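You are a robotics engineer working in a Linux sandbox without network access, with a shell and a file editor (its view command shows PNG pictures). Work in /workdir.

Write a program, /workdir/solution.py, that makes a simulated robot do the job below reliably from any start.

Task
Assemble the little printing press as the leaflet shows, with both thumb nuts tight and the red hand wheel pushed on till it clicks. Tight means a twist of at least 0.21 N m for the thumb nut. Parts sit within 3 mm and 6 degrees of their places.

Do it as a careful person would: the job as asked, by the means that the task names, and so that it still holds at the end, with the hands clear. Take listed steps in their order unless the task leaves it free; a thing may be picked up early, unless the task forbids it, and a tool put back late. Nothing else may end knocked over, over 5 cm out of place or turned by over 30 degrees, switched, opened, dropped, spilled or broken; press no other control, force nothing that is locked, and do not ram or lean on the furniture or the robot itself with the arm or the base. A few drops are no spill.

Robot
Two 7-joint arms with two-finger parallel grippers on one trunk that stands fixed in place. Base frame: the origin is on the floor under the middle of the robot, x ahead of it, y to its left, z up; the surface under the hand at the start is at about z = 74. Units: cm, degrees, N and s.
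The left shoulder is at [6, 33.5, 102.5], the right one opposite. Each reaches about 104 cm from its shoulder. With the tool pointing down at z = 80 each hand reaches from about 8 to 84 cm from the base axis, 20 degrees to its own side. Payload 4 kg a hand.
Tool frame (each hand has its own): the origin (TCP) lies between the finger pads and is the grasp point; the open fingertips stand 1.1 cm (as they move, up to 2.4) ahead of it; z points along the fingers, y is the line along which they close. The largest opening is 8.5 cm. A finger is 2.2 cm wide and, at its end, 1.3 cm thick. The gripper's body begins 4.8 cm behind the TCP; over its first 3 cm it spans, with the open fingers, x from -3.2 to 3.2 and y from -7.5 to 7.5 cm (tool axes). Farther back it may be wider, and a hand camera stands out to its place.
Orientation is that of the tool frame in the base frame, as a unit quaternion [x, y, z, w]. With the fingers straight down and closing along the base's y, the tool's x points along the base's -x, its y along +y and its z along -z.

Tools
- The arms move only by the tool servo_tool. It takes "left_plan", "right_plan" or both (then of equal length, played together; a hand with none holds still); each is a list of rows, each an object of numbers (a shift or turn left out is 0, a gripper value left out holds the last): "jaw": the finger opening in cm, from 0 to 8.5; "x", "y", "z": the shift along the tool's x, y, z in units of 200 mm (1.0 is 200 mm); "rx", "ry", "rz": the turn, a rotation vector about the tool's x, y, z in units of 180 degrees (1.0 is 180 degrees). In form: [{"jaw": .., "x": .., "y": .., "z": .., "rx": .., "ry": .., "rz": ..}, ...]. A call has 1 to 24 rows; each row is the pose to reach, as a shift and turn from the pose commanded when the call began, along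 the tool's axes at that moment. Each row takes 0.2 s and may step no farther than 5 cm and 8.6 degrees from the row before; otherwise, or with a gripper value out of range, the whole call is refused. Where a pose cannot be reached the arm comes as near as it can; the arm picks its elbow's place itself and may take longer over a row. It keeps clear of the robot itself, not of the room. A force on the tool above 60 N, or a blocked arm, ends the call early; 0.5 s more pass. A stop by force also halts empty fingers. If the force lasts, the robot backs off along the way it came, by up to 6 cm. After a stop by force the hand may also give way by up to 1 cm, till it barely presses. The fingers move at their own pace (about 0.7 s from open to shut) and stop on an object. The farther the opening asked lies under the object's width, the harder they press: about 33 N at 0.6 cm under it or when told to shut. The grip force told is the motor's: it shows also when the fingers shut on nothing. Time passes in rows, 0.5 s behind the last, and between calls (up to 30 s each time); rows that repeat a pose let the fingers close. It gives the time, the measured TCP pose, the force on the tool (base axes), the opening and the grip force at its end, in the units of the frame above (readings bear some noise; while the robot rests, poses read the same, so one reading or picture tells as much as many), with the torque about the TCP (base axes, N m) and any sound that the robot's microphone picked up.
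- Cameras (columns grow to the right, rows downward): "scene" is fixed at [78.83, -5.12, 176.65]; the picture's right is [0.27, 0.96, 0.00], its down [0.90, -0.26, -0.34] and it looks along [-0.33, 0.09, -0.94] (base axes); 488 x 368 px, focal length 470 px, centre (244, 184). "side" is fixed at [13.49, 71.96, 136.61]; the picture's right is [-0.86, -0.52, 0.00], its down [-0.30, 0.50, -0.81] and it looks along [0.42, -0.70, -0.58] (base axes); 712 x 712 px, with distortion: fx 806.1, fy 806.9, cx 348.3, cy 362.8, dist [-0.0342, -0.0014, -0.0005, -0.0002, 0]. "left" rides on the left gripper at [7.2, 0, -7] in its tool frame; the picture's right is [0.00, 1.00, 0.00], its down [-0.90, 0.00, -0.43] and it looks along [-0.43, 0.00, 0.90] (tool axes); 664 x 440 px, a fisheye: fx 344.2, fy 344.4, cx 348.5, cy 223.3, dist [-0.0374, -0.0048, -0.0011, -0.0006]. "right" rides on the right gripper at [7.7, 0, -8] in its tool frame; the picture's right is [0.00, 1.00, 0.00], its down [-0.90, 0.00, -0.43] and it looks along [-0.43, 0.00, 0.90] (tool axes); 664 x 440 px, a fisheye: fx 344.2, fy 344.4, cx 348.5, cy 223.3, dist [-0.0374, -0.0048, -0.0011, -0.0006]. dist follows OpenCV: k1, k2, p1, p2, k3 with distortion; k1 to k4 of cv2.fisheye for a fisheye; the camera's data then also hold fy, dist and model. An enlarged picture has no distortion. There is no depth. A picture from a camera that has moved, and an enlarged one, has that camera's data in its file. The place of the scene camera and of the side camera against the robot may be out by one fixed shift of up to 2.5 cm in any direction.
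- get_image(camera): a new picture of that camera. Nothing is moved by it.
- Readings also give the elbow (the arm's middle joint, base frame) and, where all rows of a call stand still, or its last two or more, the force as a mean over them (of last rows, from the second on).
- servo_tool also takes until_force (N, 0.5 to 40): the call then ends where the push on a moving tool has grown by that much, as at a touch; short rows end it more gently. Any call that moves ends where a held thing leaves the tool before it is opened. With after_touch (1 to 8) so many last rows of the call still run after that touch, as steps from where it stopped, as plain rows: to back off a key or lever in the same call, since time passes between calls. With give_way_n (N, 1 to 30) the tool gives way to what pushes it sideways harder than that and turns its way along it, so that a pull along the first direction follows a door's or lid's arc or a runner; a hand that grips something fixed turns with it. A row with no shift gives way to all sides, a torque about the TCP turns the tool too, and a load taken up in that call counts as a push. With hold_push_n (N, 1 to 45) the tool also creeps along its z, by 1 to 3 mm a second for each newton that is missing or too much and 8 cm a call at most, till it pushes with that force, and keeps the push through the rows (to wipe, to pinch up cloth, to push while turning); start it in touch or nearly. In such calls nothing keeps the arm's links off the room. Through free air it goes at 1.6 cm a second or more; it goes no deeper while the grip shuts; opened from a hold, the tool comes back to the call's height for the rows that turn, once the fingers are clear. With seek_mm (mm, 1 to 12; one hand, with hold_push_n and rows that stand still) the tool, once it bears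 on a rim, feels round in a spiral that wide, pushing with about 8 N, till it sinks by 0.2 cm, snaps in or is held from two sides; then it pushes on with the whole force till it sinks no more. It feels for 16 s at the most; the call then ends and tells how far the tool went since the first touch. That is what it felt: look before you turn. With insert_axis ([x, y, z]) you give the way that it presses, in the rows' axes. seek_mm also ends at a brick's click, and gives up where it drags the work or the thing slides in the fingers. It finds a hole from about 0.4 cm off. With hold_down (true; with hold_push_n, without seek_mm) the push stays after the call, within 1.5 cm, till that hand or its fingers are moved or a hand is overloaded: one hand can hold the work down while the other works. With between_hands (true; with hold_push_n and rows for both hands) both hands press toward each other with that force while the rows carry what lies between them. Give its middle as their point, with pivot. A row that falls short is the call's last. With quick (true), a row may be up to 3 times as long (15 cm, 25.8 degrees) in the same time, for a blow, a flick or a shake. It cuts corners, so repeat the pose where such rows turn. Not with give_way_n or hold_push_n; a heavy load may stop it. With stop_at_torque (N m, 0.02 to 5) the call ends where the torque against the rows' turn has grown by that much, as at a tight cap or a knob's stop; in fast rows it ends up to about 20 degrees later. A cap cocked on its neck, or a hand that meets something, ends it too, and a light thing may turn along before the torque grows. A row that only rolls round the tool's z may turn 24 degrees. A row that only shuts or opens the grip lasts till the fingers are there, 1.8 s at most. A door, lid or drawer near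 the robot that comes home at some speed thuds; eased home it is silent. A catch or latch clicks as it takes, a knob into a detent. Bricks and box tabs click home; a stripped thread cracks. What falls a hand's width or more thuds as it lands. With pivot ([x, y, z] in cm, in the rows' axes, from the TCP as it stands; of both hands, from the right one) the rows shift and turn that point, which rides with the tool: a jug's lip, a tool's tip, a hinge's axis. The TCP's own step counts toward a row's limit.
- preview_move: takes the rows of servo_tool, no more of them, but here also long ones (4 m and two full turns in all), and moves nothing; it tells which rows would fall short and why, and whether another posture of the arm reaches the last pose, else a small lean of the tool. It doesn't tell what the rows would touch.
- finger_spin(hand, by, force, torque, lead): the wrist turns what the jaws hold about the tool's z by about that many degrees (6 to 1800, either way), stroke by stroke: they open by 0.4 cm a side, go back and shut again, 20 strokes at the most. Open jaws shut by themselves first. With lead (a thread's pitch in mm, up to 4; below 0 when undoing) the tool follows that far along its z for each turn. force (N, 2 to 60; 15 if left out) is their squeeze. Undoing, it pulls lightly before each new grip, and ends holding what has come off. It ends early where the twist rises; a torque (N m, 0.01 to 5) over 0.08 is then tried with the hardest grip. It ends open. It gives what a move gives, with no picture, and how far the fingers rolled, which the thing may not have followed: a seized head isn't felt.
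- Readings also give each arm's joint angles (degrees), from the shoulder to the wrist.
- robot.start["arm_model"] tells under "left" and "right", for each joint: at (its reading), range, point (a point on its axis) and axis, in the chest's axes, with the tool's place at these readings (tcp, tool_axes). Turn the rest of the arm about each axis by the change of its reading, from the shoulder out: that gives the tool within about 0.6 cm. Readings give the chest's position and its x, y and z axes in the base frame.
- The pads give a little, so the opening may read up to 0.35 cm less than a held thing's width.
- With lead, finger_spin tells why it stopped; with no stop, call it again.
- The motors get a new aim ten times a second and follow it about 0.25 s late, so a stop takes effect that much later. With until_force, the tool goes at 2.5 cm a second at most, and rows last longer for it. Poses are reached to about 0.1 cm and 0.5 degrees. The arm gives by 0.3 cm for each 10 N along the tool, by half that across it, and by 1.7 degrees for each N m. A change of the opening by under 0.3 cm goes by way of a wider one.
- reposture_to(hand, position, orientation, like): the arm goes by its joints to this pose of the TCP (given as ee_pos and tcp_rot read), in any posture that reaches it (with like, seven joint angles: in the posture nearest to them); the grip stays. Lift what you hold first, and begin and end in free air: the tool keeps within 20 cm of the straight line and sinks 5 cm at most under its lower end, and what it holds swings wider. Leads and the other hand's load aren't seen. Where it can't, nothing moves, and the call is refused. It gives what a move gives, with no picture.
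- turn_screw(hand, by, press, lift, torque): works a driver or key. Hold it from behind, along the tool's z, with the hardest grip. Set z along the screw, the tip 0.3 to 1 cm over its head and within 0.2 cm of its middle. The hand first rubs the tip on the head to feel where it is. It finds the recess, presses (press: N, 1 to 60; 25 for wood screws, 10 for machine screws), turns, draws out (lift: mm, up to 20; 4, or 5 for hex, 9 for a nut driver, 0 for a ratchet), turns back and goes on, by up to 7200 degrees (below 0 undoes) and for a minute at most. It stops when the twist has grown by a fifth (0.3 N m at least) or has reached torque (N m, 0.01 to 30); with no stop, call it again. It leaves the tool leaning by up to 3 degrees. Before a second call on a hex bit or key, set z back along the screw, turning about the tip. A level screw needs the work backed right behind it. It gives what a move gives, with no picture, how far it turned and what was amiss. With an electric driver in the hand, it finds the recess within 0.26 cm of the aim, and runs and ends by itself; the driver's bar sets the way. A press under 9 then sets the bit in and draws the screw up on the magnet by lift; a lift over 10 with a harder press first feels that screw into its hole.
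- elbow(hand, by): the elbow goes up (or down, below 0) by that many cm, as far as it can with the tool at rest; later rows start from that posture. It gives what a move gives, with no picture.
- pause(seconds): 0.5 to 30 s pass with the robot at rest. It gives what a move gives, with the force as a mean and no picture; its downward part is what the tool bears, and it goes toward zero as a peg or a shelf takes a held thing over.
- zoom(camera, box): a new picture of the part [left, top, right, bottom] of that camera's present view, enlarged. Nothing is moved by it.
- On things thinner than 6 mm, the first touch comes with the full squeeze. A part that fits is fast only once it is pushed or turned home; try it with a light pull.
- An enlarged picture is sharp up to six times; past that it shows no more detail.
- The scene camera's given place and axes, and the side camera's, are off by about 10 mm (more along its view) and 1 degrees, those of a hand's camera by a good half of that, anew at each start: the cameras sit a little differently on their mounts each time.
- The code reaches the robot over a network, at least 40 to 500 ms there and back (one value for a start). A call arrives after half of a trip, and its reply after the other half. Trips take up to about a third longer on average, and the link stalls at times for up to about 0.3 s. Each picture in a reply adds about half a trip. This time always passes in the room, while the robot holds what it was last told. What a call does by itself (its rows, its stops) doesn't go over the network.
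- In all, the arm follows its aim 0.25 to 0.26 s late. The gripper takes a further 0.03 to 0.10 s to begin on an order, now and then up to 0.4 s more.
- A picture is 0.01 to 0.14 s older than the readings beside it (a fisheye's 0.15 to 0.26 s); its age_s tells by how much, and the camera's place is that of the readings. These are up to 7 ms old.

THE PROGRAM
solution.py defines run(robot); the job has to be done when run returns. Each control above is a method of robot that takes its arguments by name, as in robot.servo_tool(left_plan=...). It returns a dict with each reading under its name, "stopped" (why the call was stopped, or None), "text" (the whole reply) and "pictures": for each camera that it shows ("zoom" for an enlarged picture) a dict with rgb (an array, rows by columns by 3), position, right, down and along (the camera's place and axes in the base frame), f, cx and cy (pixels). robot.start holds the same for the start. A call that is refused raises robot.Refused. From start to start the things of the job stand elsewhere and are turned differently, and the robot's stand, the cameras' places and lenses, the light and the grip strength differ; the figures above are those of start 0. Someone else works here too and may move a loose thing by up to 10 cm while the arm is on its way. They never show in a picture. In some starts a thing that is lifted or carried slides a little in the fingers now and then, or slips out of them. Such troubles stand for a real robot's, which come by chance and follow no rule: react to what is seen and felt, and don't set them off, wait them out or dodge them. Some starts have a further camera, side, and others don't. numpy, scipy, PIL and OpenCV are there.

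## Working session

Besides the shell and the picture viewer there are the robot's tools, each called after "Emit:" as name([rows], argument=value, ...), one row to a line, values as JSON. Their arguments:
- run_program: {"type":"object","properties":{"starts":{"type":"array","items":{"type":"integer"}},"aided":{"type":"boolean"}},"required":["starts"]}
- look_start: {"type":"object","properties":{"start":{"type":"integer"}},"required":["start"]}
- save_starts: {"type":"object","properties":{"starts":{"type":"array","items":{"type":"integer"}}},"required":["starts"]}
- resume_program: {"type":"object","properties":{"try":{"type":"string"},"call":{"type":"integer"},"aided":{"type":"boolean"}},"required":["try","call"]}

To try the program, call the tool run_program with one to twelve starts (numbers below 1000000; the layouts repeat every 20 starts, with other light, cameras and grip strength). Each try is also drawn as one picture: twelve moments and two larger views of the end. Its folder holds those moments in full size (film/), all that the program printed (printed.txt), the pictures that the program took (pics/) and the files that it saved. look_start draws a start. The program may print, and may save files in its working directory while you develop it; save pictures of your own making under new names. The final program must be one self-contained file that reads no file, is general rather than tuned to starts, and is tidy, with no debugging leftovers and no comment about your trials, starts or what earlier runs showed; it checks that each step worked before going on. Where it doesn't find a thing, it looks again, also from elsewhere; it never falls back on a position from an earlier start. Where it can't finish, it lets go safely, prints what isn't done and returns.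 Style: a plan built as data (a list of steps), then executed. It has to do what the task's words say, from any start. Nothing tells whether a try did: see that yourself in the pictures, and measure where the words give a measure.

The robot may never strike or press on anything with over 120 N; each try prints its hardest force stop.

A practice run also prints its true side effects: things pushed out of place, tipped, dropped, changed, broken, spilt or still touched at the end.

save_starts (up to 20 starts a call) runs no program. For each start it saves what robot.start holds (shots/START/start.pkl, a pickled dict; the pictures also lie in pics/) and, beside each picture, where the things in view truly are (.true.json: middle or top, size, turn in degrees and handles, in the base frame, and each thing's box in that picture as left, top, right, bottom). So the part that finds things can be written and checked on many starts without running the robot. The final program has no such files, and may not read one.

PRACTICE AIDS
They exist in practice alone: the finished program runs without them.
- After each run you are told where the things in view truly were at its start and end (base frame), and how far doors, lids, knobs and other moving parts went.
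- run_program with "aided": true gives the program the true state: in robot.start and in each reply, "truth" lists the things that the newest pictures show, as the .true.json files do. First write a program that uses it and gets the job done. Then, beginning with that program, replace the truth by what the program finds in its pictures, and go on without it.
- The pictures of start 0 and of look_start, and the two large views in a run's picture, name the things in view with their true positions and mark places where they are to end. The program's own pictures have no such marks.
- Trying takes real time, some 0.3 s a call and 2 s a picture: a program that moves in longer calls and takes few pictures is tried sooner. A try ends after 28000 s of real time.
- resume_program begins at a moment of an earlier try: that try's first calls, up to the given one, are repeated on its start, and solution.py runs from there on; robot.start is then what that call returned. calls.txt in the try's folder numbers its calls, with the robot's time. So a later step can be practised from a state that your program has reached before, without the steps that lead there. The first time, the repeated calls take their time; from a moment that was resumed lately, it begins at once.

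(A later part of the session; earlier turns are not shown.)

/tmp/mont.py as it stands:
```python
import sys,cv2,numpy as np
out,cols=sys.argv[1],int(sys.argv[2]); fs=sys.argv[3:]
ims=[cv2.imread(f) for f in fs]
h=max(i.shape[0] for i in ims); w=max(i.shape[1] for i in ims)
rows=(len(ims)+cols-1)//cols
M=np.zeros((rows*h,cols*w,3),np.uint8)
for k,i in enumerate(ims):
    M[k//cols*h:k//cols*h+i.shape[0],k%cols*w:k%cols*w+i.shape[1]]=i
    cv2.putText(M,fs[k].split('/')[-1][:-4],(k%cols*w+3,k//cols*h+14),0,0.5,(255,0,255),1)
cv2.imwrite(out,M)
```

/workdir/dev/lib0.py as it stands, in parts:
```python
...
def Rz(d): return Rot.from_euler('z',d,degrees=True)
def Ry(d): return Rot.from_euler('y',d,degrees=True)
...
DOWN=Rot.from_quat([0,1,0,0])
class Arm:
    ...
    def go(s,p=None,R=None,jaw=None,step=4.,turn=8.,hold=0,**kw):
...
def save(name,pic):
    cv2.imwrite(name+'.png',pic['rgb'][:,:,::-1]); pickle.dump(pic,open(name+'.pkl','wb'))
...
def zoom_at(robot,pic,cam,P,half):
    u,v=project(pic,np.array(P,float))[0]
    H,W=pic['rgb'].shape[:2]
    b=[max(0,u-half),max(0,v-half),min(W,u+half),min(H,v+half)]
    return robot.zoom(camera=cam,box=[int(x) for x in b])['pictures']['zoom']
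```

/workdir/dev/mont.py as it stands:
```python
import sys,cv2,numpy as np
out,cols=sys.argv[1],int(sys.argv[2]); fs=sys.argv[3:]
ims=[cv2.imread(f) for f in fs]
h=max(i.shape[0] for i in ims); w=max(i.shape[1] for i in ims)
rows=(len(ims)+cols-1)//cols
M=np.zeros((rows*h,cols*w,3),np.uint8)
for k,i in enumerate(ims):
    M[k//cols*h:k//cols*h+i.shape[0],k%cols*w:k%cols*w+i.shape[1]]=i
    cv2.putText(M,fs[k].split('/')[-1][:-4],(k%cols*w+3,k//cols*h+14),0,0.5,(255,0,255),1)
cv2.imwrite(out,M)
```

View /tmp/m.png

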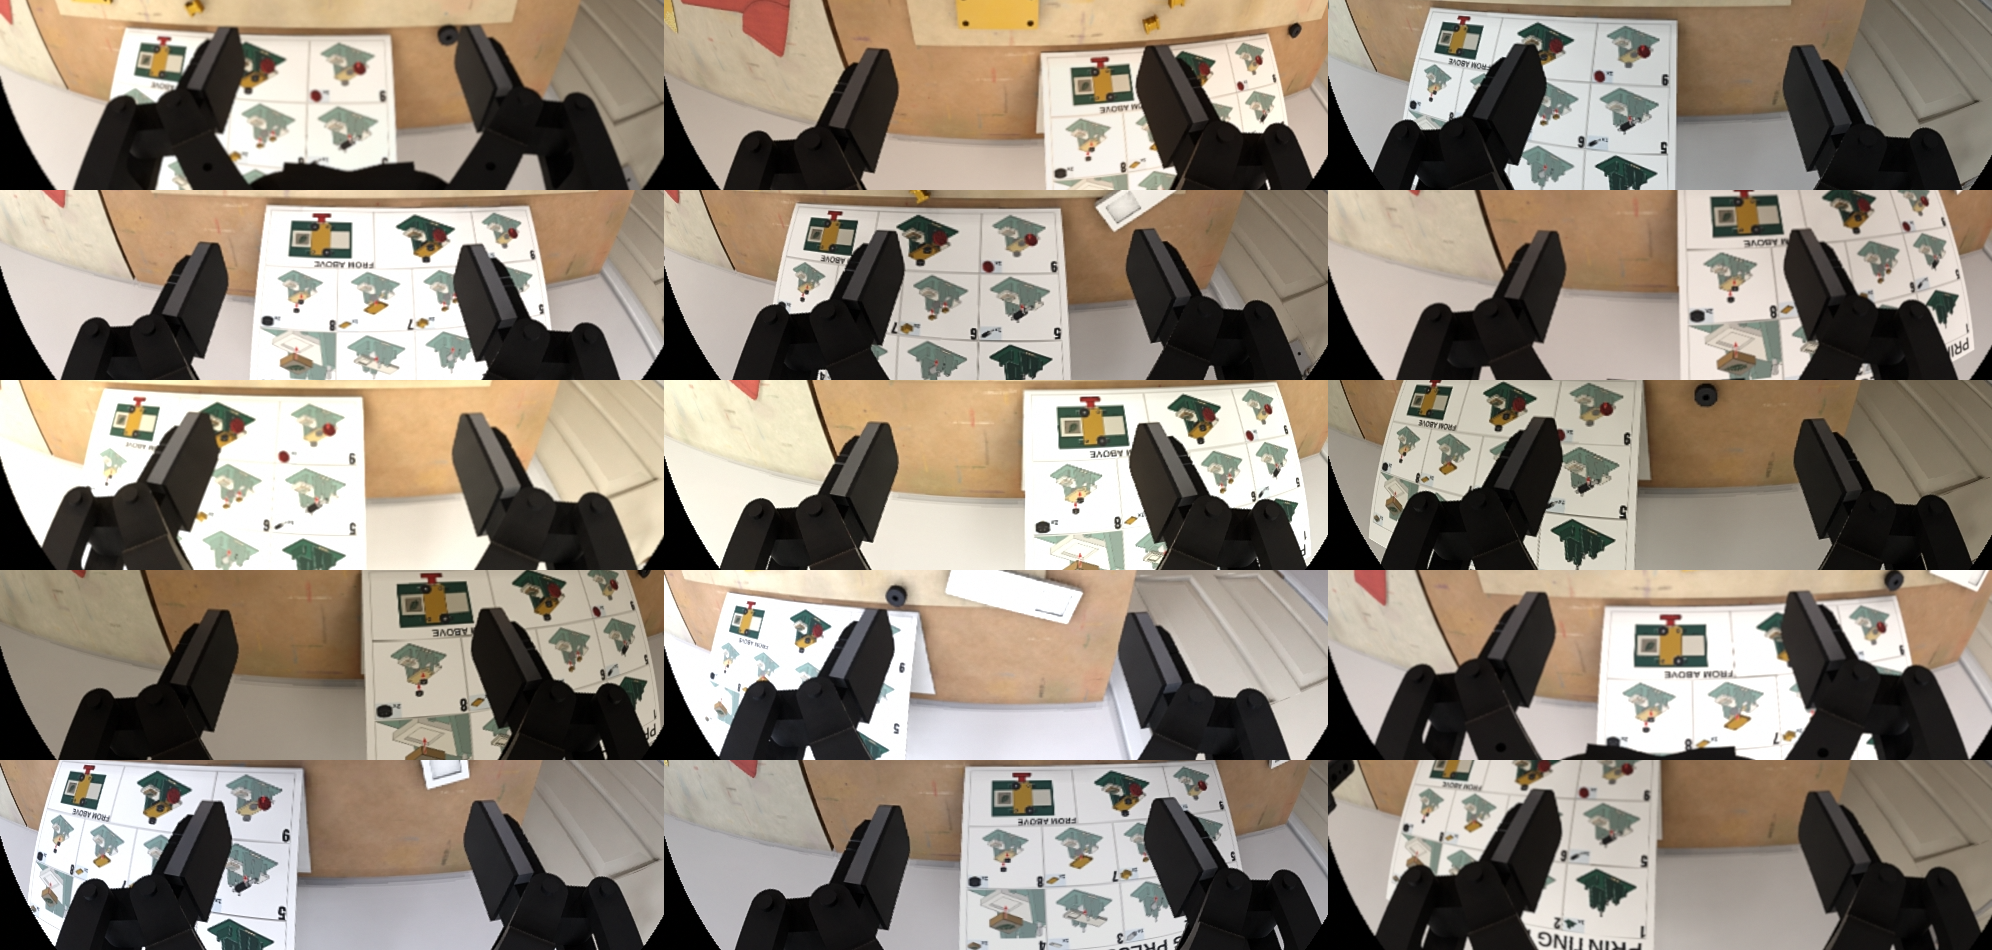

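```bash
cd /workdir && cat >> dev/lib0.py <<'E'
def look_pose(target,dist,yaw,pitch):
    """tool pose whose camera axis points at target; pitch: lean of the view from straight down (toward tool -x side)"""
    R=Rz(yaw)*Ry(25.5-pitch)*DOWN
    al=R.apply([-0.43,0,0.903])
    cam=np.array(target,float)-al*dist
    return cam-R.apply([7.7,0,-8]),R
def snap(robot,A,name,targets=()):
    r=robot.pause(seconds=0.5)
    pic=robot.get_image(camera=A.n)['pictures'][A.n]
    rd={k:v for k,v in r.items() if k not in('pictures','text')}
    pic['rd']=rd; pic['cmd']=(A.p.copy(),A.R.as_quat()); pic['hand']=A.n
    save(name,pic)
    for k,(P,half) in enumerate(targets):
        q=zoom_at(robot,pic,A.n,P,half); q['rd']=rd; q['hand']=A.n; save(f'{name}_z{k}',q)
    print(name,np.round(A.p,2),r[A.n+'_ee_pos'],r[A.n+'_tcp_rot'],pic['position'],r[A.n+'_joint angles'])
E
cat dev/lib0.py > solution.py; cat >> solution.py <<'E'
def run(robot):
    L=Arm(robot,'left'); R=Arm(robot,'right')
    r=L.go([40,42,105])
    F=[50.2,0,80]
    i=0
    for yaw,pitch,d in [(0,0,30),(0,25,30),(0,55,32),(45,40,30),(90,0,30),(90,25,30),(90,50,32),(135,25,30),(180,0,30),(180,20,30),(90,10,34),(0,10,34),(-45,30,30),(-70,20,30)]:
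        p,Q=look_pose(F,d,yaw,pitch)
        R.go(p,Q,hold=1)
        snap(robot,R,f'f{i:02d}',[(F,125),([46.0,0,84],50),([54.4,0,84],50)])
        i+=1
    R.go([45,-15,102],DOWN)
    for nm,P,half in [('rub',[47,-17,76.8],95),('wheel',[44.6,-24.9,77.9],60),('plate',[63.7,-26.9,75.1],90),('nut',[45,-39.8,74.9],35)]:
        for j,(yaw,pitch,d) in enumerate([(0,0,26),(0,45,28),(-90,45,28) if nm!='plate' else (60,30,28),(150,35,28) if nm!='plate' else (-60,30,28)]):
            p,Q=look_pose(P,d,yaw,pitch)
            R.go(R.p*[1,1,0]+[0,0,100]); R.go(p*[1,1,0]+[0,0,100],Rz(yaw/2)*DOWN); R.go(R.p,Q)
            R.go(p,Q,hold=1)
            snap(robot,R,f'{nm}{j}',[(P,half)])
            R.go(R.p*[1,1,0]+[0,0,100],Rz(yaw/2)*DOWN)
E
```

```text
(no output)
```

Emit:
run_program(starts=[0])

```text
start 0: the program crashed; ended at 230 s after 181 calls; force stops 0; side effects: none; picture: runs/005_start0/film.png
truly, at the start (base frame, cm): steel roller middle [48.2, 17.0, 76.6], turned -90.0 degrees; rubber roller middle [47.0, -17.0, 76.8], turned -90.0 degrees; press bed middle [57.0, 37.6, 75.1], turned 83.0 degrees; fern printing block middle [40.9, 5.7, 75.3], turned 87.0 degrees; brass bearing middle [62.7, -2.6, 75.4], turned -170.0 degrees; brass bearing middle [66.6, -5.7, 75.4], turned 23.0 degrees; top plate middle [63.7, -26.9, 75.1], turned 0.0 degrees; thumb nut middle [71.4, 29.0, 74.9], turned -129.0 degrees; thumb nut middle [45.0, -39.8, 74.9], turned -16.0 degrees; red hand wheel middle [44.6, -24.9, 77.9], turned -90.0 degrees; hand press frame middle [50.2, 0.0, 80.8], turned -90.0 degrees; beige project board middle [54.2, 0.0, 75.4], turned -90.0 degrees; printing press leaflet middle [81.2, 0.0, 87.3], turned -90.0 degrees
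truly, at the end (base frame, cm): steel roller middle [48.2, 17.0, 76.6], turned -90.0 degrees; rubber roller middle [47.0, -17.0, 76.8], turned -90.0 degrees; press bed middle [57.0, 37.6, 75.1], turned 83.0 degrees; fern printing block middle [40.9, 5.7, 75.3], turned 87.0 degrees; brass bearing middle [62.7, -2.6, 75.4], turned -170.0 degrees; brass bearing middle [66.6, -5.7, 75.4], turned 23.0 degrees; top plate middle [63.7, -26.9, 75.1], turned 0.0 degrees; thumb nut middle [71.4, 29.0, 74.9], turned -129.0 degrees; thumb nut middle [45.0, -39.8, 74.9], turned -16.0 degrees; red hand wheel middle [44.6, -24.9, 77.9], turned -90.0 degrees; hand press frame middle [50.2, 0.0, 80.8], turned -90.0 degrees
286, -0.166] [ 27.92  -9.65 104.29] [-56.1, 35.8, -95.4, 144.9, 57.7, 12.3, 1.9]
rub1 [ 37.14 -17.    91.64] [30.5, 2.14, 95.75] [0.745, 0.66, 0.001, 0.093] [ 30.47  10.95 102.7 ] [26.5, 35.4, -57.6, 93.4, 38.8, 77.2, -10.1]
rub2 [47.   -7.14 91.64] [39.46, -8.83, 94.73] [0.989, -0.03, -0.093, -0.111] [ 48.41 -10.81 100.96] [-9.0, 30.9, -48.8, 99.0, 7.0, 60.5, -42.6]
rub3 [ 53.18 -20.57  93.13] [25.68, -13.51, 93.03] [-0.447, 0.869, 0.089, 0.191] [ 19.56 -21.72  97.21] [-29.7, 48.8, -120.4, 144.1, 67.9, 63.8, 106.8]
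wheel0 [ 48.12 -24.9   93.37] [20.52, -9.33, 99.78] [0.688, 0.645, 0.287, -0.166] [ 19.08  -7.9  110.73] [-75.4, 33.8, -137.7, 145.0, 33.3, 25.3, 0.7]
wheel1 [ 34.74 -24.9   92.74] [21.69, 3.92, 102.07] [0.746, 0.66, -0.001, 0.092] [ 21.68  12.72 109.04] [-78.1, -23.1, -134.8, 89.3, -6.1, 77.4, 25.8]
wheel2 [ 44.6  -15.04  92.74] [30.67, -6.78, 101.41] [0.989, -0.033, -0.093, -0.109] [ 39.62  -8.77 107.64] [-100.6, -18.7, -114.9, 103.1, -32.7, 78.4, -8.7]
wheel3 [ 50.78 -28.47  94.23] [16.7, -11.57, 99.55] [-0.446, 0.87, 0.09, 0.19] [ 10.62 -19.79 103.73] [-18.3, 40.2, -139.2, 137.6, 50.7, 74.4, 93.2]
plate0 [ 67.22 -26.9   90.57] [15.84, -27.18, 102.28] [0.69, 0.712, 0.129, -0.011] [ 14.13 -21.12 111.55] [-129.5, 42.1, -163.7, 134.2, 7.7, 72.3, 53.5]
plate1 [ 53.84 -26.9   89.94] [16.48, -14.21, 98.17] [0.687, 0.662, -0.146, 0.262] [ 15.89  -3.25 100.58] [-76.5, -18.7, -145.9, 111.2, 9.7, 82.0, 15.9]
plate2 [ 60.86 -31.82  91.99] [10.89, -20.48, 101.05] [0.256, 0.949, -0.107, 0.151] [  2.64 -14.64 105.91] [-52.9, 9.6, -148.9, 125.3, 16.4, 81.9, 47.6]
Traceback (most recent call last):
  File "solution.py", line 84, in run
    snap(robot,R,f'{nm}{j}',[(P,half)])
    ~~~~^^^^^^^^^^^^^^^^^^^^^^^^^^^^^^^
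  File "solution.py", line 66, in snap
    q=zoom_at(robot,pic,A.n,P,half); q['rd']=rd; q['hand']=A.n; save(f'{name}_z{k}',q)
  File "solution.py", line 52, in zoom_at
    return robot.zoom(camera=cam,box=[int(x) for x in b])['pictures']['zoom']
           ~~~~~~~~~~^^^^^^^^^^^^^^^^^^^^^^^^^^^^^^^^^^^^
Refused: -14 is not a number from 0 to 440
```

```bash
cd /workdir && head -16 runs/005_start0/printed.txt; head -60 runs/005_start0/calls.txt | tr '\n' ';'
```

```text
f00 [53.73  0.   99.47] [53.3, -1.98, 100.19] [0.0, 0.98, 0.001, -0.2] [ 49.35  -1.88 110.63] [23.5, 59.9, -22.3, 23.2, 5.7, 117.6, 143.5]
f01 [45.17  0.   99.13] [44.7, -2.05, 99.4] [0.001, 1.0, 0.002, 0.016] [ 36.74  -1.95 107.21] [24.9, 28.7, -22.9, 80.8, 12.5, 71.4, 131.0]
f02 [34.64  0.   95.2 ] [34.39, -2.01, 94.9] [0.003, 0.962, 0.001, 0.274] [23.6  -1.86 97.69] [68.6, 14.8, 0.1, 119.5, 45.9, 42.9, 77.4]
f03 [43.26 -6.94 97.18] [42.9, -8.98, 97.18] [-0.381, 0.914, 0.039, 0.136] [ 35.91 -15.52 102.76] [-7.0, 18.4, -49.0, 108.9, 20.0, 43.8, 174.0]
f04 [50.2   3.53 99.47] [47.61, -1.54, 99.05] [-0.614, 0.779, -0.109, -0.061] [ 45.43  -6.72 108.6 ] [15.4, 64.6, -93.1, 63.7, 72.6, 117.2, 175.6]
f05 [50.2  -5.03 99.13] [46.16, -9.74, 96.94] [-0.624, 0.774, 0.024, 0.108] [ 43.48 -18.37 103.27] [-16.8, 67.3, -109.4, 100.3, 71.5, 93.4, 168.3]
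f06 [ 50.2  -14.18  96.5 ] [44.59, -18.0, 92.52] [-0.603, 0.733, 0.16, 0.272] [ 41.98 -28.51  94.38] [-41.9, 92.8, -124.7, 123.2, 81.0, 84.4, 175.7]
f07 [53.76 -3.56 99.13] [45.24, -16.79, 93.28] [-0.648, 0.705, 0.134, 0.255] [ 43.49 -27.3   95.91] [-20.1, 104.5, -149.1, 120.2, 88.1, 117.3, 175.3]
f08 [46.67  0.   99.47] [45.17, -16.65, 93.28] [-0.652, 0.703, 0.129, 0.253] [ 43.51 -27.17  96.02] [-19.8, 104.1, -148.8, 120.2, 88.1, 117.4, 175.4]
f09 [53.55 -0.   99.5 ] [45.17, -16.77, 93.29] [-0.652, 0.703, 0.129, 0.253] [ 43.49 -27.28  96.04] [-20.0, 104.1, -148.8, 120.3, 88.0, 117.4, 175.4]
f10 [ 50.2   -0.6  103.73] [43.78, -16.33, 98.37] [-0.01, 0.947, 0.319, -0.04] [ 36.73 -21.37 105.28] [-35.8, 89.0, -128.2, 104.4, 63.0, 91.5, 103.2]
f11 [ 49.6    0.   103.73] [44.32, -16.03, 98.84] [0.644, 0.616, 0.378, -0.249] [ 42.53 -17.55 109.73] [-54.2, 87.3, -117.0, 121.0, 66.7, 57.8, 17.4]
f12 [45.48  4.72 98.62] [49.89, -10.35, 98.08] [0.891, 0.342, 0.169, -0.245] [ 54.24 -10.59 108.31] [-37.2, 65.5, -101.6, 103.9, 59.5, 60.0, -27.4]
f13 [49.06  3.14 99.5 ] [48.2, -13.41, 96.37] [0.927, 0.117, 0.187, -0.303] [ 52.92 -17.33 105.59] [-49.1, 61.4, -97.1, 118.7, 65.4, 40.7, -56.9]
rub0 [ 50.52 -17.    92.27] [29.38, -11.08, 93.31] [0.688, 0.645, 0.286, -0.166] [ 27.92  -9.65 104.29] [-56.1, 35.8, -95.4, 144.9, 57.7, 12.3, 1.9]
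rub1 [ 37.14 -17.    91.64] [30.5, 2.14, 95.75] [0.745, 0.66, 0.001, 0.093] [ 30.47  10.95 102.7 ] [26.5, 35.4, -57.6, 93.4, 38.8, 77.2, -10.1]
1 2.6 s servo_tool;2 5.8 s servo_tool;3 7.1 s pause;4 7.5 s get_image;5 8.1 s zoom;6 8.7 s zoom;7 9.3 s zoom;8 11.7 s servo_tool;9 13.0 s pause;10 13.4 s get_image;11 13.9 s zoom;12 14.6 s zoom;13 15.2 s zoom;14 17.6 s servo_tool;15 19.0 s pause;16 19.4 s get_image;17 20.0 s zoom;18 20.6 s zoom;19 21.2 s zoom;20 24.7 s servo_tool;21 26.1 s pause;22 26.4 s get_image;23 27.0 s zoom;24 27.6 s zoom;25 28.2 s zoom;26 30.9 s servo_tool;27 32.3 s pause;28 32.6 s get_image;29 33.2 s zoom;30 33.8 s zoom;31 34.4 s zoom;32 36.5 s servo_tool;33 37.9 s pause;34 38.3 s get_image;35 38.9 s zoom;36 39.5 s zoom;37 40.2 s zoom;38 42.3 s servo_tool;39 43.7 s pause;40 44.1 s get_image;41 44.7 s zoom;42 45.3 s zoom;43 45.9 s zoom;44 47.8 s servo_tool;45 49.2 s pause;46 49.5 s get_image;47 50.1 s zoom;48 50.8 s zoom;49 51.4 s zoom;50 52.8 s servo_tool;51 54.2 s pause;52 54.6 s get_image;53 55.2 s zoom;54 55.8 s zoom;55 56.4 s zoom;56 57.8 s servo_tool;57 59.1 s pause;58 59.5 s get_image;59 60.1 s zoom;60 60.7 s zoom;
```

```bash
cd /workdir && cat > dev/lib1.py <<'E'
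import numpy as np, cv2, pickle, time
from scipy.spatial.transform import Rotation as Rot
def Rz(d): return Rot.from_euler('z',d,degrees=True)
def Ry(d): return Rot.from_euler('y',d,degrees=True)
def Rx(d): return Rot.from_euler('x',d,degrees=True)
DOWN=Rot.from_quat([0,1,0,0])
def rodr(v): return cv2.Rodrigues(np.asarray(v,float))[0]
class Kin:
    def __init__(s,start,hand):
        m=start['arm_model'][hand]
        C=np.array(start['chest axes']).T; c=np.array(start['chest position'])
        s.at=np.array(m['at']); s.lo,s.hi=np.array(m['range']).T
        s.pt=np.array(m['point'])@C.T+c; s.ax=np.array(m['axis'])@C.T; s.ax/=np.linalg.norm(s.ax,axis=1)[:,None]
        s.tcp=C@m['tcp']+c; s.R=Rot.from_matrix(C@np.array(m['tool_axes']).T).as_matrix()
    def fk(s,q):
        R=np.eye(3); t=np.zeros(3); P=[];A=[]
        for i in range(7):
            P.append(R@s.pt[i]+t); A.append(R@s.ax[i])
            r=rodr(s.ax[i]*np.radians(q[i]-s.at[i]))
            t=t+R@(s.pt[i]-r@s.pt[i]); R=R@r
        p=R@s.tcp+t; P=np.array(P);A=np.array(A)
        J=np.vstack([np.cross(A,p-P).T/30,A.T])
        return p,R@s.R,J,P
    def ik(s,q,p,R,it=8):
        q=np.array(q,float)
        for _ in range(it):
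            a,B,J,P=s.fk(q)
            e=np.r_[(p-a)/30,Rot.from_matrix(R@B.T).as_rotvec()]
            if np.abs(e).max()<1e-4: break
            q+=np.degrees(J.T@np.linalg.solve(J@J.T+1e-4*np.eye(6),e))
        return q,np.abs(e).max()
class Arm:
    def __init__(s,robot,name,st):
        s.r=robot; s.n=name; s.st=st; s.kin=Kin(st['first'],name)
    @property
    def last(s): return s.st['last']
    @property
    def p(s): return np.array(s.last[s.n+'_ee_pos'],float)
    @property
    def R(s): return Rot.from_quat(s.last[s.n+'_tcp_rot'])
    @property
    def q(s): return np.array(s.last[s.n+'_joint angles'],float)
    @property
    def F(s): return np.array(s.last[s.n+'_ft_force'],float)
    @property
    def T(s): return np.array(s.last[s.n+'_torque'],float)
    @property
    def gap(s): return s.last[s.n+'_finger_gap']
    def path(s,p,R,way,step,turn):
        D=R*s.R.inv(); qd=D.as_quat(); yaw=np.degrees(2*np.arctan2(qd[2],qd[3])); yaw=(yaw+180)%360-180
        sw=(Rz(-yaw)*D).as_rotvec()
        if way: yaw-=360*np.sign(yaw)
        n=max(1,int(np.ceil(max(np.linalg.norm(p-s.p)/step,np.hypot(yaw,np.degrees(np.linalg.norm(sw)))/turn))))
        return [(s.p+(p-s.p)*f,Rz(yaw*f)*Rot.from_rotvec(sw*f)*s.R) for f in np.arange(1,n+1)/n]
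    def sim(s,path):
        q=s.q; worst=999
        for p,R in path:
            q,e=s.kin.ik(q,p,R.as_matrix())
            worst=min(worst,np.minimum(q-s.kin.lo,s.kin.hi-q).min(),999 if e<2e-3 else -100)
        return worst,q
    def call(s,name,**kw):
        r=getattr(s.r,name)(**kw)
        if 't' in r: s.st['last']=r
        return r
    def rows(s,path,jaw=None):
        out=[]; Ri=s.R.inv()
        for p,R in path:
            d=Ri.apply(p-s.p)/20; rv=(Ri*R).as_rotvec()/np.pi
            row=dict(zip(('x','y','z','rx','ry','rz'),map(float,np.r_[d,rv])))
            if jaw is not None: row['jaw']=float(jaw)
            out.append(row)
        return out
    def go(s,p=None,R=None,jaw=None,step=4.,turn=7.5,hold=0,force=False,**kw):
        p=s.p if p is None else np.array(p,float); R=s.R if R is None else R
        path=s.path(p,R,0,step,turn); w,q=s.sim(path)
        if w<8:
            p2=s.path(p,R,1,step,turn); w2,q2=s.sim(p2)
            if w2>w+3: path,w,q=p2,w2,q2
        if w<0 and not force:
            print('UNREACHABLE',s.n,p,w,np.round(q)); return None
        while path:
            part,path=path[:20],path[20:]
            rows=s.rows(part,jaw)
            if not path: rows+=[rows[-1]]*hold
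            r=s.call('servo_tool',**{s.n+'_plan':rows},**kw)
            if r['stopped']: print('stopped:',r['stopped']); break
        s.pred=q
        return r
    def jaw(s,w):
        return s.call('servo_tool',**{s.n+'_plan':[{'jaw':float(w)}]})
def arms(robot,first=None):
    st={'first':first or robot.start,'last':robot.start}
    return Arm(robot,'left',st),Arm(robot,'right',st)
def save(name,pic):
    cv2.imwrite(name+'.png',pic['rgb'][:,:,::-1]); pickle.dump(pic,open(name+'.pkl','wb'))
def project(pic,P):
    P=np.atleast_2d(P)-pic['position']
    X=P@pic['right']; Y=P@pic['down']; Z=P@pic['along']
    if pic.get('model')=='fisheye':
        r=np.hypot(X,Y); th=np.arctan2(r,Z); k=pic['dist']
        td=th*(1+k[0]*th**2+k[1]*th**4+k[2]*th**6+k[3]*th**8); s=td/np.maximum(r,1e-9)
        return np.c_[pic['cx']+pic['f']*X*s,pic['cy']+pic['fy']*Y*s]
    x=X/Z;y=Y/Z
    if pic.get('model')=='radial':
        k1,k2,p1,p2,k3=pic['dist']; r2=x*x+y*y; g=1+k1*r2+k2*r2**2+k3*r2**3
        x,y=x*g+2*p1*x*y+p2*(r2+2*x*x),y*g+p1*(r2+2*y*y)+2*p2*x*y
    return np.c_[pic['cx']+pic['f']*x,pic['cy']+pic.get('fy',pic['f'])*y]
def zoom_at(robot,pic,cam,P,half):
    u,v=project(pic,np.array(P,float))[0]
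    H,W=pic['rgb'].shape[:2]
    u=np.clip(u,half,W-half); v=np.clip(v,half,H-half)
    return robot.zoom(camera=cam,box=[int(x) for x in (u-half,v-half,u+half,v+half)])['pictures']['zoom']
def look_pose(target,dist,yaw,pitch,aim=0):
    """pitch: lean of the line of sight from straight down; aim: how far above the picture's middle the target is"""
    R=Rz(yaw)*Ry(25.5-pitch-aim)*DOWN
    al=(Rz(yaw)*Ry(-pitch)).apply([0,0,-1])
    cam=np.array(target,float)-al*dist
    return cam-R.apply([7.7,0,-8]),R
def snap(robot,A,name,targets=(),full=True):
    r=A.call('pause',seconds=0.5)
    pic=robot.get_image(camera=A.n)['pictures'][A.n]
    rd={k:v for k,v in r.items() if k not in('pictures','text')}
    pic['rd']=rd; pic['hand']=A.n
    save(name,pic)
    for k,(P,half) in enumerate(targets):
        q=zoom_at(robot,pic,A.n,P,half); q['rd']=rd; q['hand']=A.n; save(f'{name}_z{k}',q)
    print(name,A.p,np.round(A.R.inv().apply(pic['position']-A.p),3),A.q,np.round(A.q-A.pred))
E
cat dev/lib1.py > solution.py; cat >> solution.py <<'E'
def run(robot):
    L,R=arms(robot)
    r=L.go([40,42,105],Rz(-90)*DOWN)
    F=[50.2,0,80]
    i=0
    for yaw,pitch,d,aim in [(0,0,30,20),(0,25,30,0),(0,55,32,0),(-45,30,30,0),(-90,5,30,15),(-90,30,30,0),(-180,5,30,15),(-180,25,30,5),(-225,30,30,0),(-270,5,30,15),(-270,25,30,0),(-270,55,32,0),(-300,45,30,0)]:
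        p,Q=look_pose(F,d,yaw,pitch,aim)
        if R.go(p,Q,hold=1): snap(robot,R,f'f{i:02d}',[(F,125),([46.0,0,84],50),([54.4,0,84],50)])
        i+=1
    R.go([45,-15,102],Rz(-180)*DOWN)
    for nm,P,half in [('rub',[47,-17,76.8],95),('wheel',[44.6,-24.9,77.9],60),('plate',[63.7,-26.9,75.1],90),('nut',[45,-39.8,74.9],35)]:
        for j,(yaw,pitch,d,aim) in enumerate([(0,3,26,20),(0,45,28,0),(-90,45,28,0) if nm!='plate' else (-270,30,28,0),(-200,35,28,0) if nm!='plate' else (-60,30,28,0)]):
            p,Q=look_pose(P,d,yaw,pitch,aim)
            R.go(p*[1,1,0]+[0,0,100],Q)
            if R.go(p,Q,hold=1): snap(robot,R,f'{nm}{j}',[(P,half)])
            R.go(R.p*[1,1,0]+[0,0,100])
    R.go([35,-35,105],Rz(-90)*DOWN)
    for j,(yaw,pitch,d,aim) in enumerate([(0,25,30,0),(-90,5,30,15),(-90,50,30,0),(-180,15,30,10),(-270,15,30,10)]):
        p,Q=look_pose(F,d,yaw,pitch,aim)
        if L.go(p,Q,hold=1): snap(robot,L,f'g{j:02d}',[(F,125)])
    for nm,P,half in [('steel',[48.2,17,76.6],85),('bed',[57,37.6,75.1],130),('fern',[40.9,5.7,75.3],40),('bear',[62.7,-2.6,75.4],28),('nutb',[71.4,29,74.9],35)]:
        for j,(yaw,pitch,d,aim) in enumerate([(0,3,26,20),(0,45,28,0) if nm!='bear' else (-20,30,28,0),(-90,45,28,0)]):
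            p,Q=look_pose(P,d,yaw,pitch,aim)
            L.go(p*[1,1,0]+[0,0,100],Q)
            if L.go(p,Q,hold=1): snap(robot,L,f'{nm}{j}',[(P,half)])
            L.go(L.p*[1,1,0]+[0,0,100])
E
```

```text
(no output)
```

Emit:
run_program(starts=[0])

```text
start 0: the program ran to its end; ended at 459 s after 289 calls; force stops 0; side effects: none; picture: runs/006_start0/film.png
truly, at the start (base frame, cm): steel roller middle [48.2, 17.0, 76.6], turned -90.0 degrees; rubber roller middle [47.0, -17.0, 76.8], turned -90.0 degrees; press bed middle [57.0, 37.6, 75.1], turned 83.0 degrees; fern printing block middle [40.9, 5.7, 75.3], turned 87.0 degrees; brass bearing middle [62.7, -2.6, 75.4], turned -170.0 degrees; brass bearing middle [66.6, -5.7, 75.4], turned 23.0 degrees; top plate middle [63.7, -26.9, 75.1], turned 0.0 degrees; thumb nut middle [71.4, 29.0, 74.9], turned -129.0 degrees; thumb nut middle [45.0, -39.8, 74.9], turned -16.0 degrees; red hand wheel middle [44.6, -24.9, 77.9], turned -90.0 degrees; hand press frame middle [50.2, 0.0, 80.8], turned -90.0 degrees; beige project board middle [54.2, 0.0, 75.4], turned -90.0 degrees; printing press leaflet middle [81.2, 0.0, 87.3], turned -90.0 degrees
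truly, at the end (base frame, cm): steel roller middle [48.2, 17.0, 76.6], turned -90.0 degrees; rubber roller middle [47.0, -17.0, 76.8], turned -90.0 degrees; press bed middle [57.0, 37.6, 75.1], turned 83.0 degrees; fern printing block middle [40.9, 5.7, 75.3], turned 87.0 degrees; brass bearing middle [62.7, -2.6, 75.4], turned -170.0 degrees; brass bearing middle [66.6, -5.7, 75.4], turned 23.0 degrees; top plate middle [63.7, -26.9, 75.1], turned 0.0 degrees; thumb nut middle [71.4, 29.0, 74.9], turned -129.0 degrees; thumb nut middle [45.0, -39.8, 74.9], turned -16.0 degrees; red hand wheel middle [44.6, -24.9, 77.9], turned -90.0 degrees; printing press leaflet middle [81.2, 0.0, 87.3], turned -90.0 degrees
truly, parts that move: door lever turns from 0 (shut) to 40 (open) degrees: -0 at the start, -0 to -0 on the way, -0 at the end
2] [-0.  0.  0.  0. -0.  0.  0.]
g04 [ 50.24  -0.18 100.96] [ 7.219  0.06  -6.959] [ 24.6  37.1 -24.   63.8  14.1  81.4  43.7] [ 0. -0.  0. -0. -0. -0. -0.]
steel0 [54.2  17.02 94.29] [ 7.318 -0.033 -6.961] [ -6.5  41.  -44.8  78.6  27.2  74.1 140.7] [-0.  0. -0. -0. -0.  0.  0.]
steel1 [38.57 16.96 91.45] [ 7.305e+00  4.000e-03 -6.980e+00] [ -4.5  13.9 -46.9 128.3  43.3  34.2 105. ] [ 1.  0.  1. -0. -0. -0.  0.]
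steel2 [48.1  26.78 91.43] [ 7.254 -0.084 -6.978] [ -3.3  25.3   3.4 104.1 -25.4  55.8 -68. ] [ 0. -0.  0.  0. -0. -0.  0.]
bed0 [63.09 37.55 92.72] [ 7.285e+00 -1.000e-03 -6.985e+00] [   8.1   44.2   26.7   65.8  -18.7   76.5 -162.7] [-0.  0.  0.  0. -0.  0.  0.]
bed1 [47.1  37.55 89.92] [ 7.317e+00  4.000e-03 -7.006e+00] [  11.6   15.3   24.6  125.8  -26.5   22.9 -146.1] [-0. -0. -1.  0.  0. -0. -1.]
bed2 [57.07 47.51 89.98] [ 7.214 -0.115 -6.97 ] [-22.1  42.8   7.   74.1 -22.5  73.9 -54.3] [-0. -0. -1.  0.  1. -0. -1.]
fern0 [46.81  5.69 93.02] [ 7.308  0.03  -6.971] [  3.7  42.4 -52.6  83.7  32.1  72.2 120.3] [-0. -0.  0. -0. -0.  0.  0.]
fern1 [30.92  5.64 90.06] [ 7.306 -0.033 -7.026] [ 21.7  22.4 -50.7 123.8  51.8  46.9  72.8] [ 0. -0.  0.  0. -0. -0.  1.]
fern2 [40.92 15.44 90.08] [ 7.245 -0.066 -6.934] [ 10.7  19.5  -1.3 117.2 -27.8  42.5 -81.2] [ 0. -0. -0.  0.  0. -0. -0.]
UNREACHABLE left [ 68.68298134  -2.6        100.        ] -100 [  24.   71.   39.  -11.  -40.  117. -213.]
UNREACHABLE left [68.68298134 -2.6        93.03611285] -100 [  30.   70.   24.    8.  -24.  105. -207.]
bear1 [57.17 -0.66 92.37] [ 7.317 -0.026 -6.991] [ 11.8  53.8 -53.7  62.9  43.8  77.6 141.1] [ 0. -0.  0.  0. -1.  0.  0.]
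UNREACHABLE left [ 62.7          7.27019552 100.        ] -49.493853392027944 [-10.  59. -78.  56.  44.  83. 224.]
bear2 [62.81  7.24 90.29] [ 7.26  -0.075 -6.977] [   7.4   46.9  -15.9   67.2   -8.    61.3 -104. ] [-1.  0. -2. -1.  2.  0. -1.]
UNREACHABLE left [ 77.38298134  29.         100.        ] -1653.6754291096515 [-1829.  -281. -1699.  -223.   742.   519.  1317.]
UNREACHABLE left [77.38298134 29.         92.53611285] -100 [   7.   63.   21.   25.  -18.   95. -177.]
UNREACHABLE left [ 61.52980448  29.         100.        ] -3.952979075837277 [  15.   23.   15.   90.   -6.   48. -179.]
nutb1 [61.36 29.02 89.74] [ 7.301 -0.01  -6.967] [  19.5   30.6   21.4  100.6  -18.8   31.9 -168.3] [ 3.  0.  5.  1. -5.  0.  4.]
nutb2 [71.48 38.75 89.78] [ 7.258 -0.087 -6.954] [-11.7  59.8   7.3  38.8 -25.   87.6 -72.3] [ 0.  0. -0. -0.  0.  0. -1.]
```

```bash
cd /workdir && head -32 runs/006_start0/printed.txt | cut -c1-100; python3 dev/mont.py /tmp/m.png 3 runs/006_start0/f{00,02,05,07,11,12}_z0.png
```

```text
f00 [ 5.6920e+01 -9.0000e-02  1.0137e+02] [ 7.709  0.096 -8.042] [ 17.9  56.4 -56.1  35.8  40.6 103.
f01 [ 4.516e+01 -1.000e-02  9.895e+01] [ 7.707  0.147 -8.048] [  9.2  43.6 -61.7  74.6  37.   83.  1
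f02 [3.491e+01 6.000e-02 9.534e+01] [ 7.7    0.183 -8.054] [ 29.6  24.7 -50.6 113.   58.6  59.6  67.
f03 [45.31  4.84 98.6 ] [ 7.77   0.059 -8.069] [ 24.7  42.  -44.8  67.7  32.7  82.8  68.7] [ 0.  0. 
f04 [ 50.23  -4.37 101.16] [ 7.812 -0.019 -8.057] [  8.3  34.4 -39.3  73.2  17.5  75.5  44.3] [ 0. -
f05 [50.31  6.65 98.57] [ 7.796 -0.04  -8.07 ] [ 31.6  48.4 -31.9  49.1  25.8  91.   34.9] [ 0. -0. 
f06 [4.5680e+01 1.0000e-02 1.0122e+02] [ 7.681 -0.105 -8.06 ] [ 32.4  27.7 -15.5  77.7  11.9  71.7 -
f07 [5.447e+01 3.000e-02 9.958e+01] [ 7.673 -0.12  -8.019] [ 27.   45.3 -15.   49.3   7.8  90.2 -38.
f08 [55.04 -4.72 98.74] [ 7.605 -0.07  -8.068] [ 23.7  39.3  -7.7  61.1   0.4  81.1 -74.7] [-1.  0. 
f09 [ 50.37   4.24 101.13] [ 7.562  0.054 -8.062] [  44.6   42.4    6.    50.5    0.4   90.6 -130.2]
f10 [50.19 -4.97 99.11] [ 7.55   0.038 -8.026] [  35.4   31.9    5.1   73.1   -2.4   75.7 -120.4] [ 
f11 [ 49.92 -15.7   95.23] [ 7.570e+00  5.000e-03 -7.975e+00] [ -0.7  26.   -4.6  99.5 -33.   57.4 -
f12 [44.69 -9.59 96.28] [ 7.585  0.076 -8.052] [  31.8   14.3   11.1  110.6  -23.2   41.8 -125.8] [ 
rub0 [ 52.97 -17.09  94.4 ] [ 7.717  0.099 -8.024] [ -6.2  39.  -43.2  81.1  25.5  72.7 140.8] [-0. 
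rub1 [ 37.17 -16.91  91.72] [ 7.726  0.15  -8.031] [ -4.6  12.  -48.1 129.5  41.1  34.3 105.4] [ 1. 
rub2 [46.98 -7.16 91.79] [ 7.806 -0.016 -8.073] [ 27.1  42.3 -26.4  76.7  30.3  82.   31.2] [ 0. -0.
rub3 [ 53.71 -19.53  92.96] [ 7.602 -0.09  -8.011] [  9.9  36.7  -4.7  77.4  -2.3  73.8 -33.2] [ 0. 
wheel0 [ 50.42 -25.02  95.65] [ 7.728  0.125 -8.043] [-21.7  35.4 -51.9  89.1  27.4  72.  145.2] [-0
UNREACHABLE right [ 34.72980448 -24.9        100.        ] -22.350983425462516 [-58. -24. -54. 127. 
wheel1 [ 34.65 -24.84  92.58] [ 7.701  0.146 -8.068] [-46.5  -2.2 -66.4 137.2  11.   25.6 150.7] [-1
UNREACHABLE right [ 34.65 -24.84 100.  ] -11.342367252789245 [-47. -19. -50. 127. -18.  47. 186.]
wheel2 [ 44.5  -15.12  92.77] [ 7.796 -0.043 -8.089] [ 14.3  34.8 -34.5  91.5  33.1  76.8  30.8] [-0
wheel3 [ 51.33 -27.37  94.17] [ 7.614 -0.097 -8.018] [ -3.6  32.3 -12.7  84.    2.4  72.7 -28.5] [ 0
plate0 [ 69.66 -26.87  92.77] [ 7.685  0.106 -8.064] [ -8.5  60.9 -50.3  41.2  41.3  92.1 158.2] [-0
plate1 [ 53.87 -26.73  89.75] [ 7.698  0.125 -8.046] [-25.7  31.7 -49.8 112.   52.2  37.5 124.3] [ 1
plate2 [ 63.67 -32.56  91.93] [ 7.589  0.041 -8.024] [ -0.3  41.9   3.6  68.6  -7.4  69.7 -84.2] [ 0
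plate3 [ 60.8  -21.91  91.99] [ 7.841  0.042 -8.052] [ -5.7  44.5 -38.4  73.5  32.3  71.5  85. ] [ 0
nut0 [ 51.15 -39.97  92.71] [ 7.723  0.09  -8.055] [-41.9  41.2 -57.7  90.5  35.7  71.8 157.2] [ 0. 
nut1 [ 35.02 -39.89  89.81] [ 7.704  0.131 -8.065] [ -27.5    2.4   -6.6  141.9  -22.    18.9 -139.1
nut2 [ 45.08 -29.94  89.72] [ 7.793 -0.059 -8.054] [ -6.2  30.5 -35.5 106.6  39.1  63.5  40.1] [-1. 
nut3 [ 51.54 -41.97  91.33] [ 7.627 -0.094 -8.006] [-19.7  35.5 -12.2  83.9   5.2  70.7 -12.7] [ 0. 
g00 [4.522e+01 4.000e-02 9.914e+01] [ 7.290e+00 -6.000e-03 -6.937e+00] [ 17.7  35.9 -40.   74.8  22.
```

View /tmp/m.png

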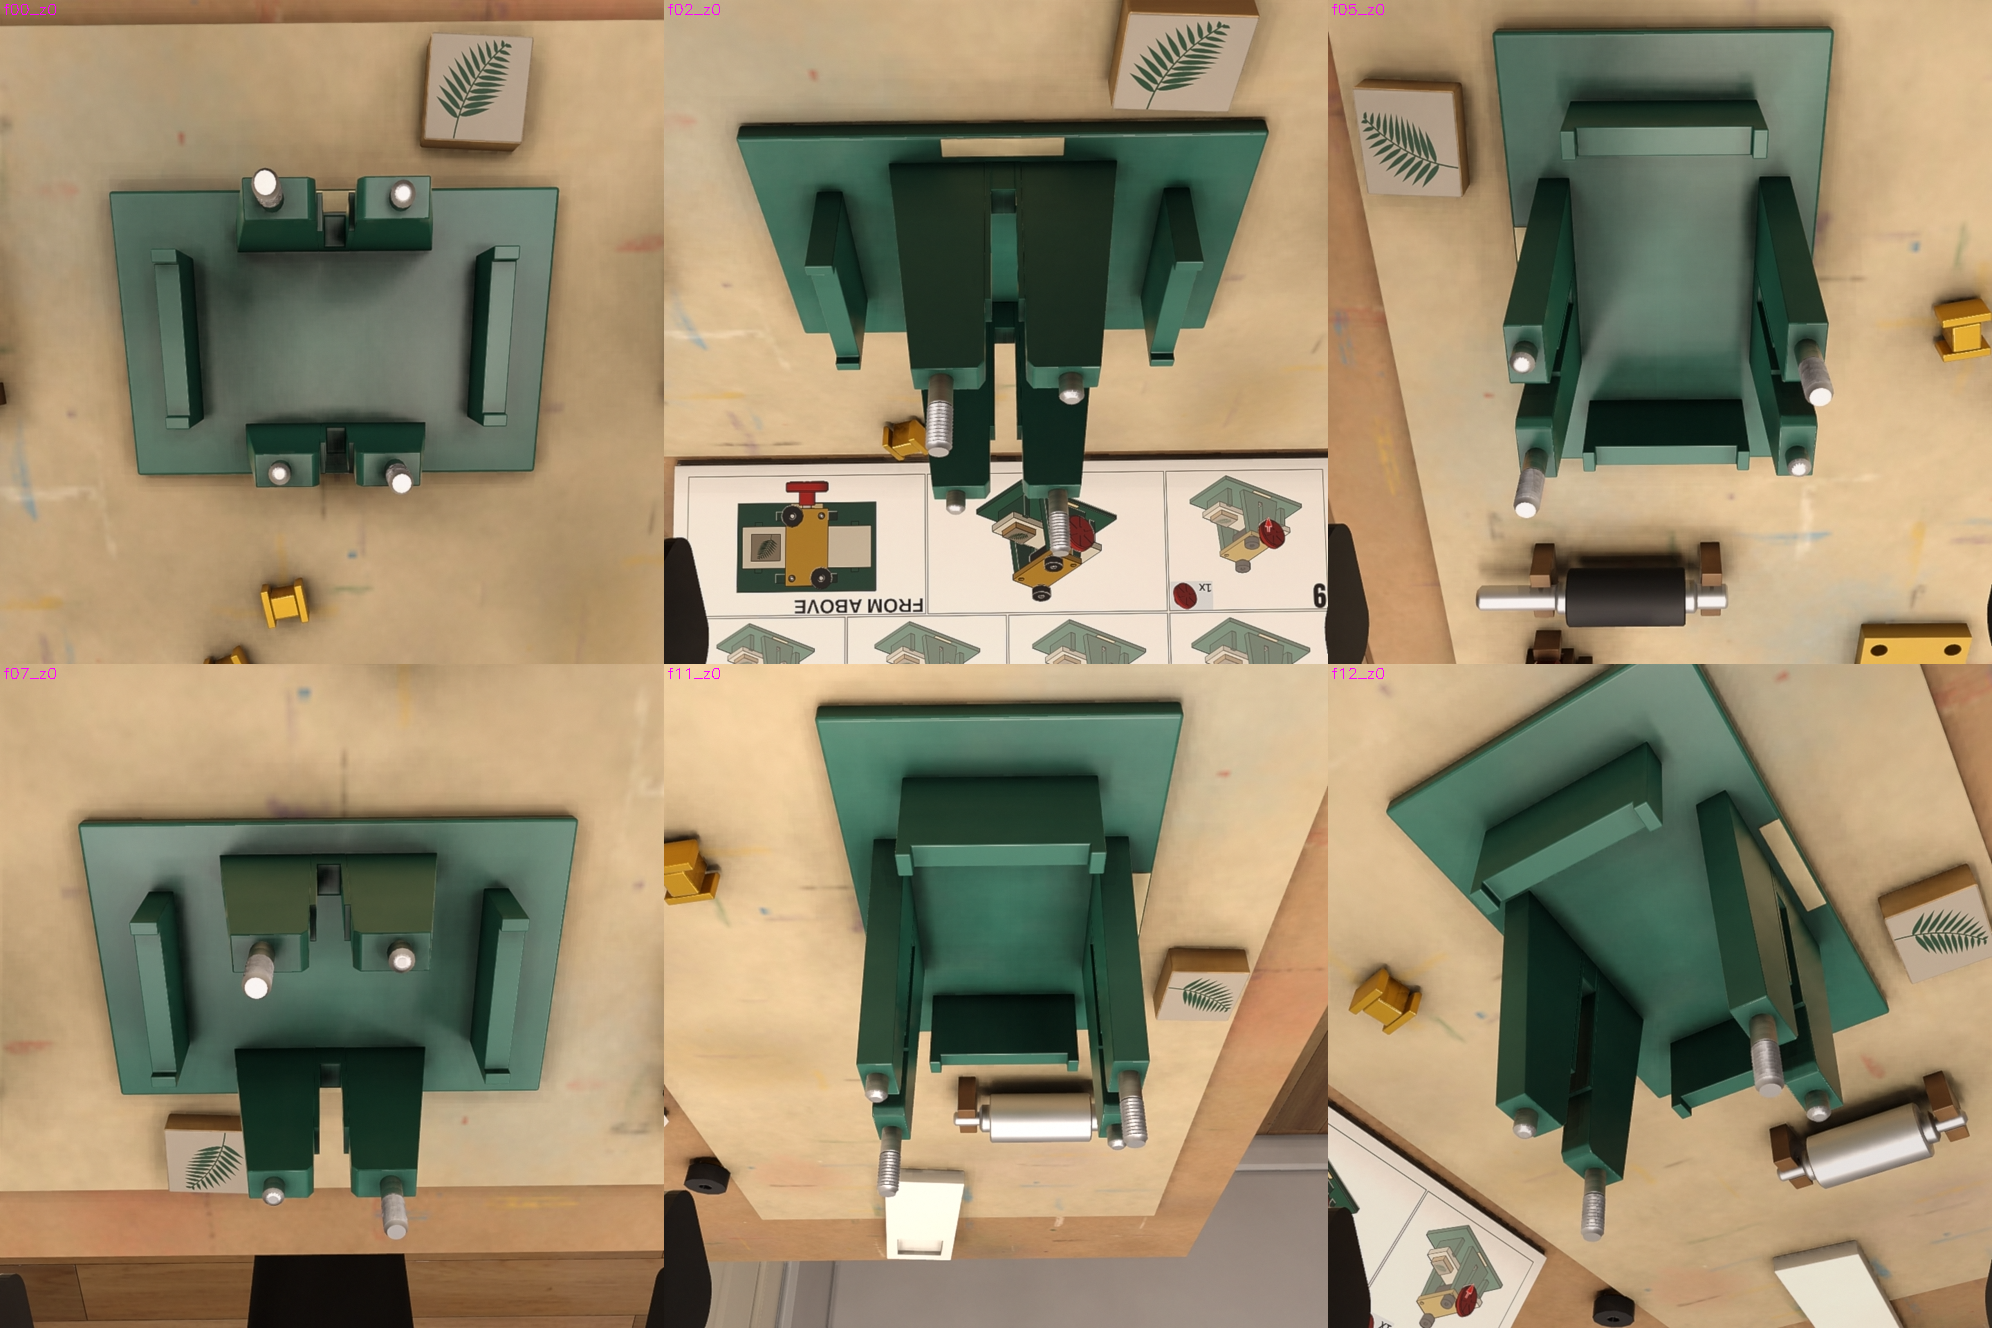

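```bash
cd /workdir && python3 dev/mont.py /tmp/m.png 3 runs/006_start0/{rub0,rub2,wheel0,wheel1,wheel2,wheel3}_z0.png; python3 dev/mont.py /tmp/m2.png 3 runs/006_start0/{steel0,steel2,bed0,nut0,nut2,bear2}_z0.png
```

```text
(no output)
```

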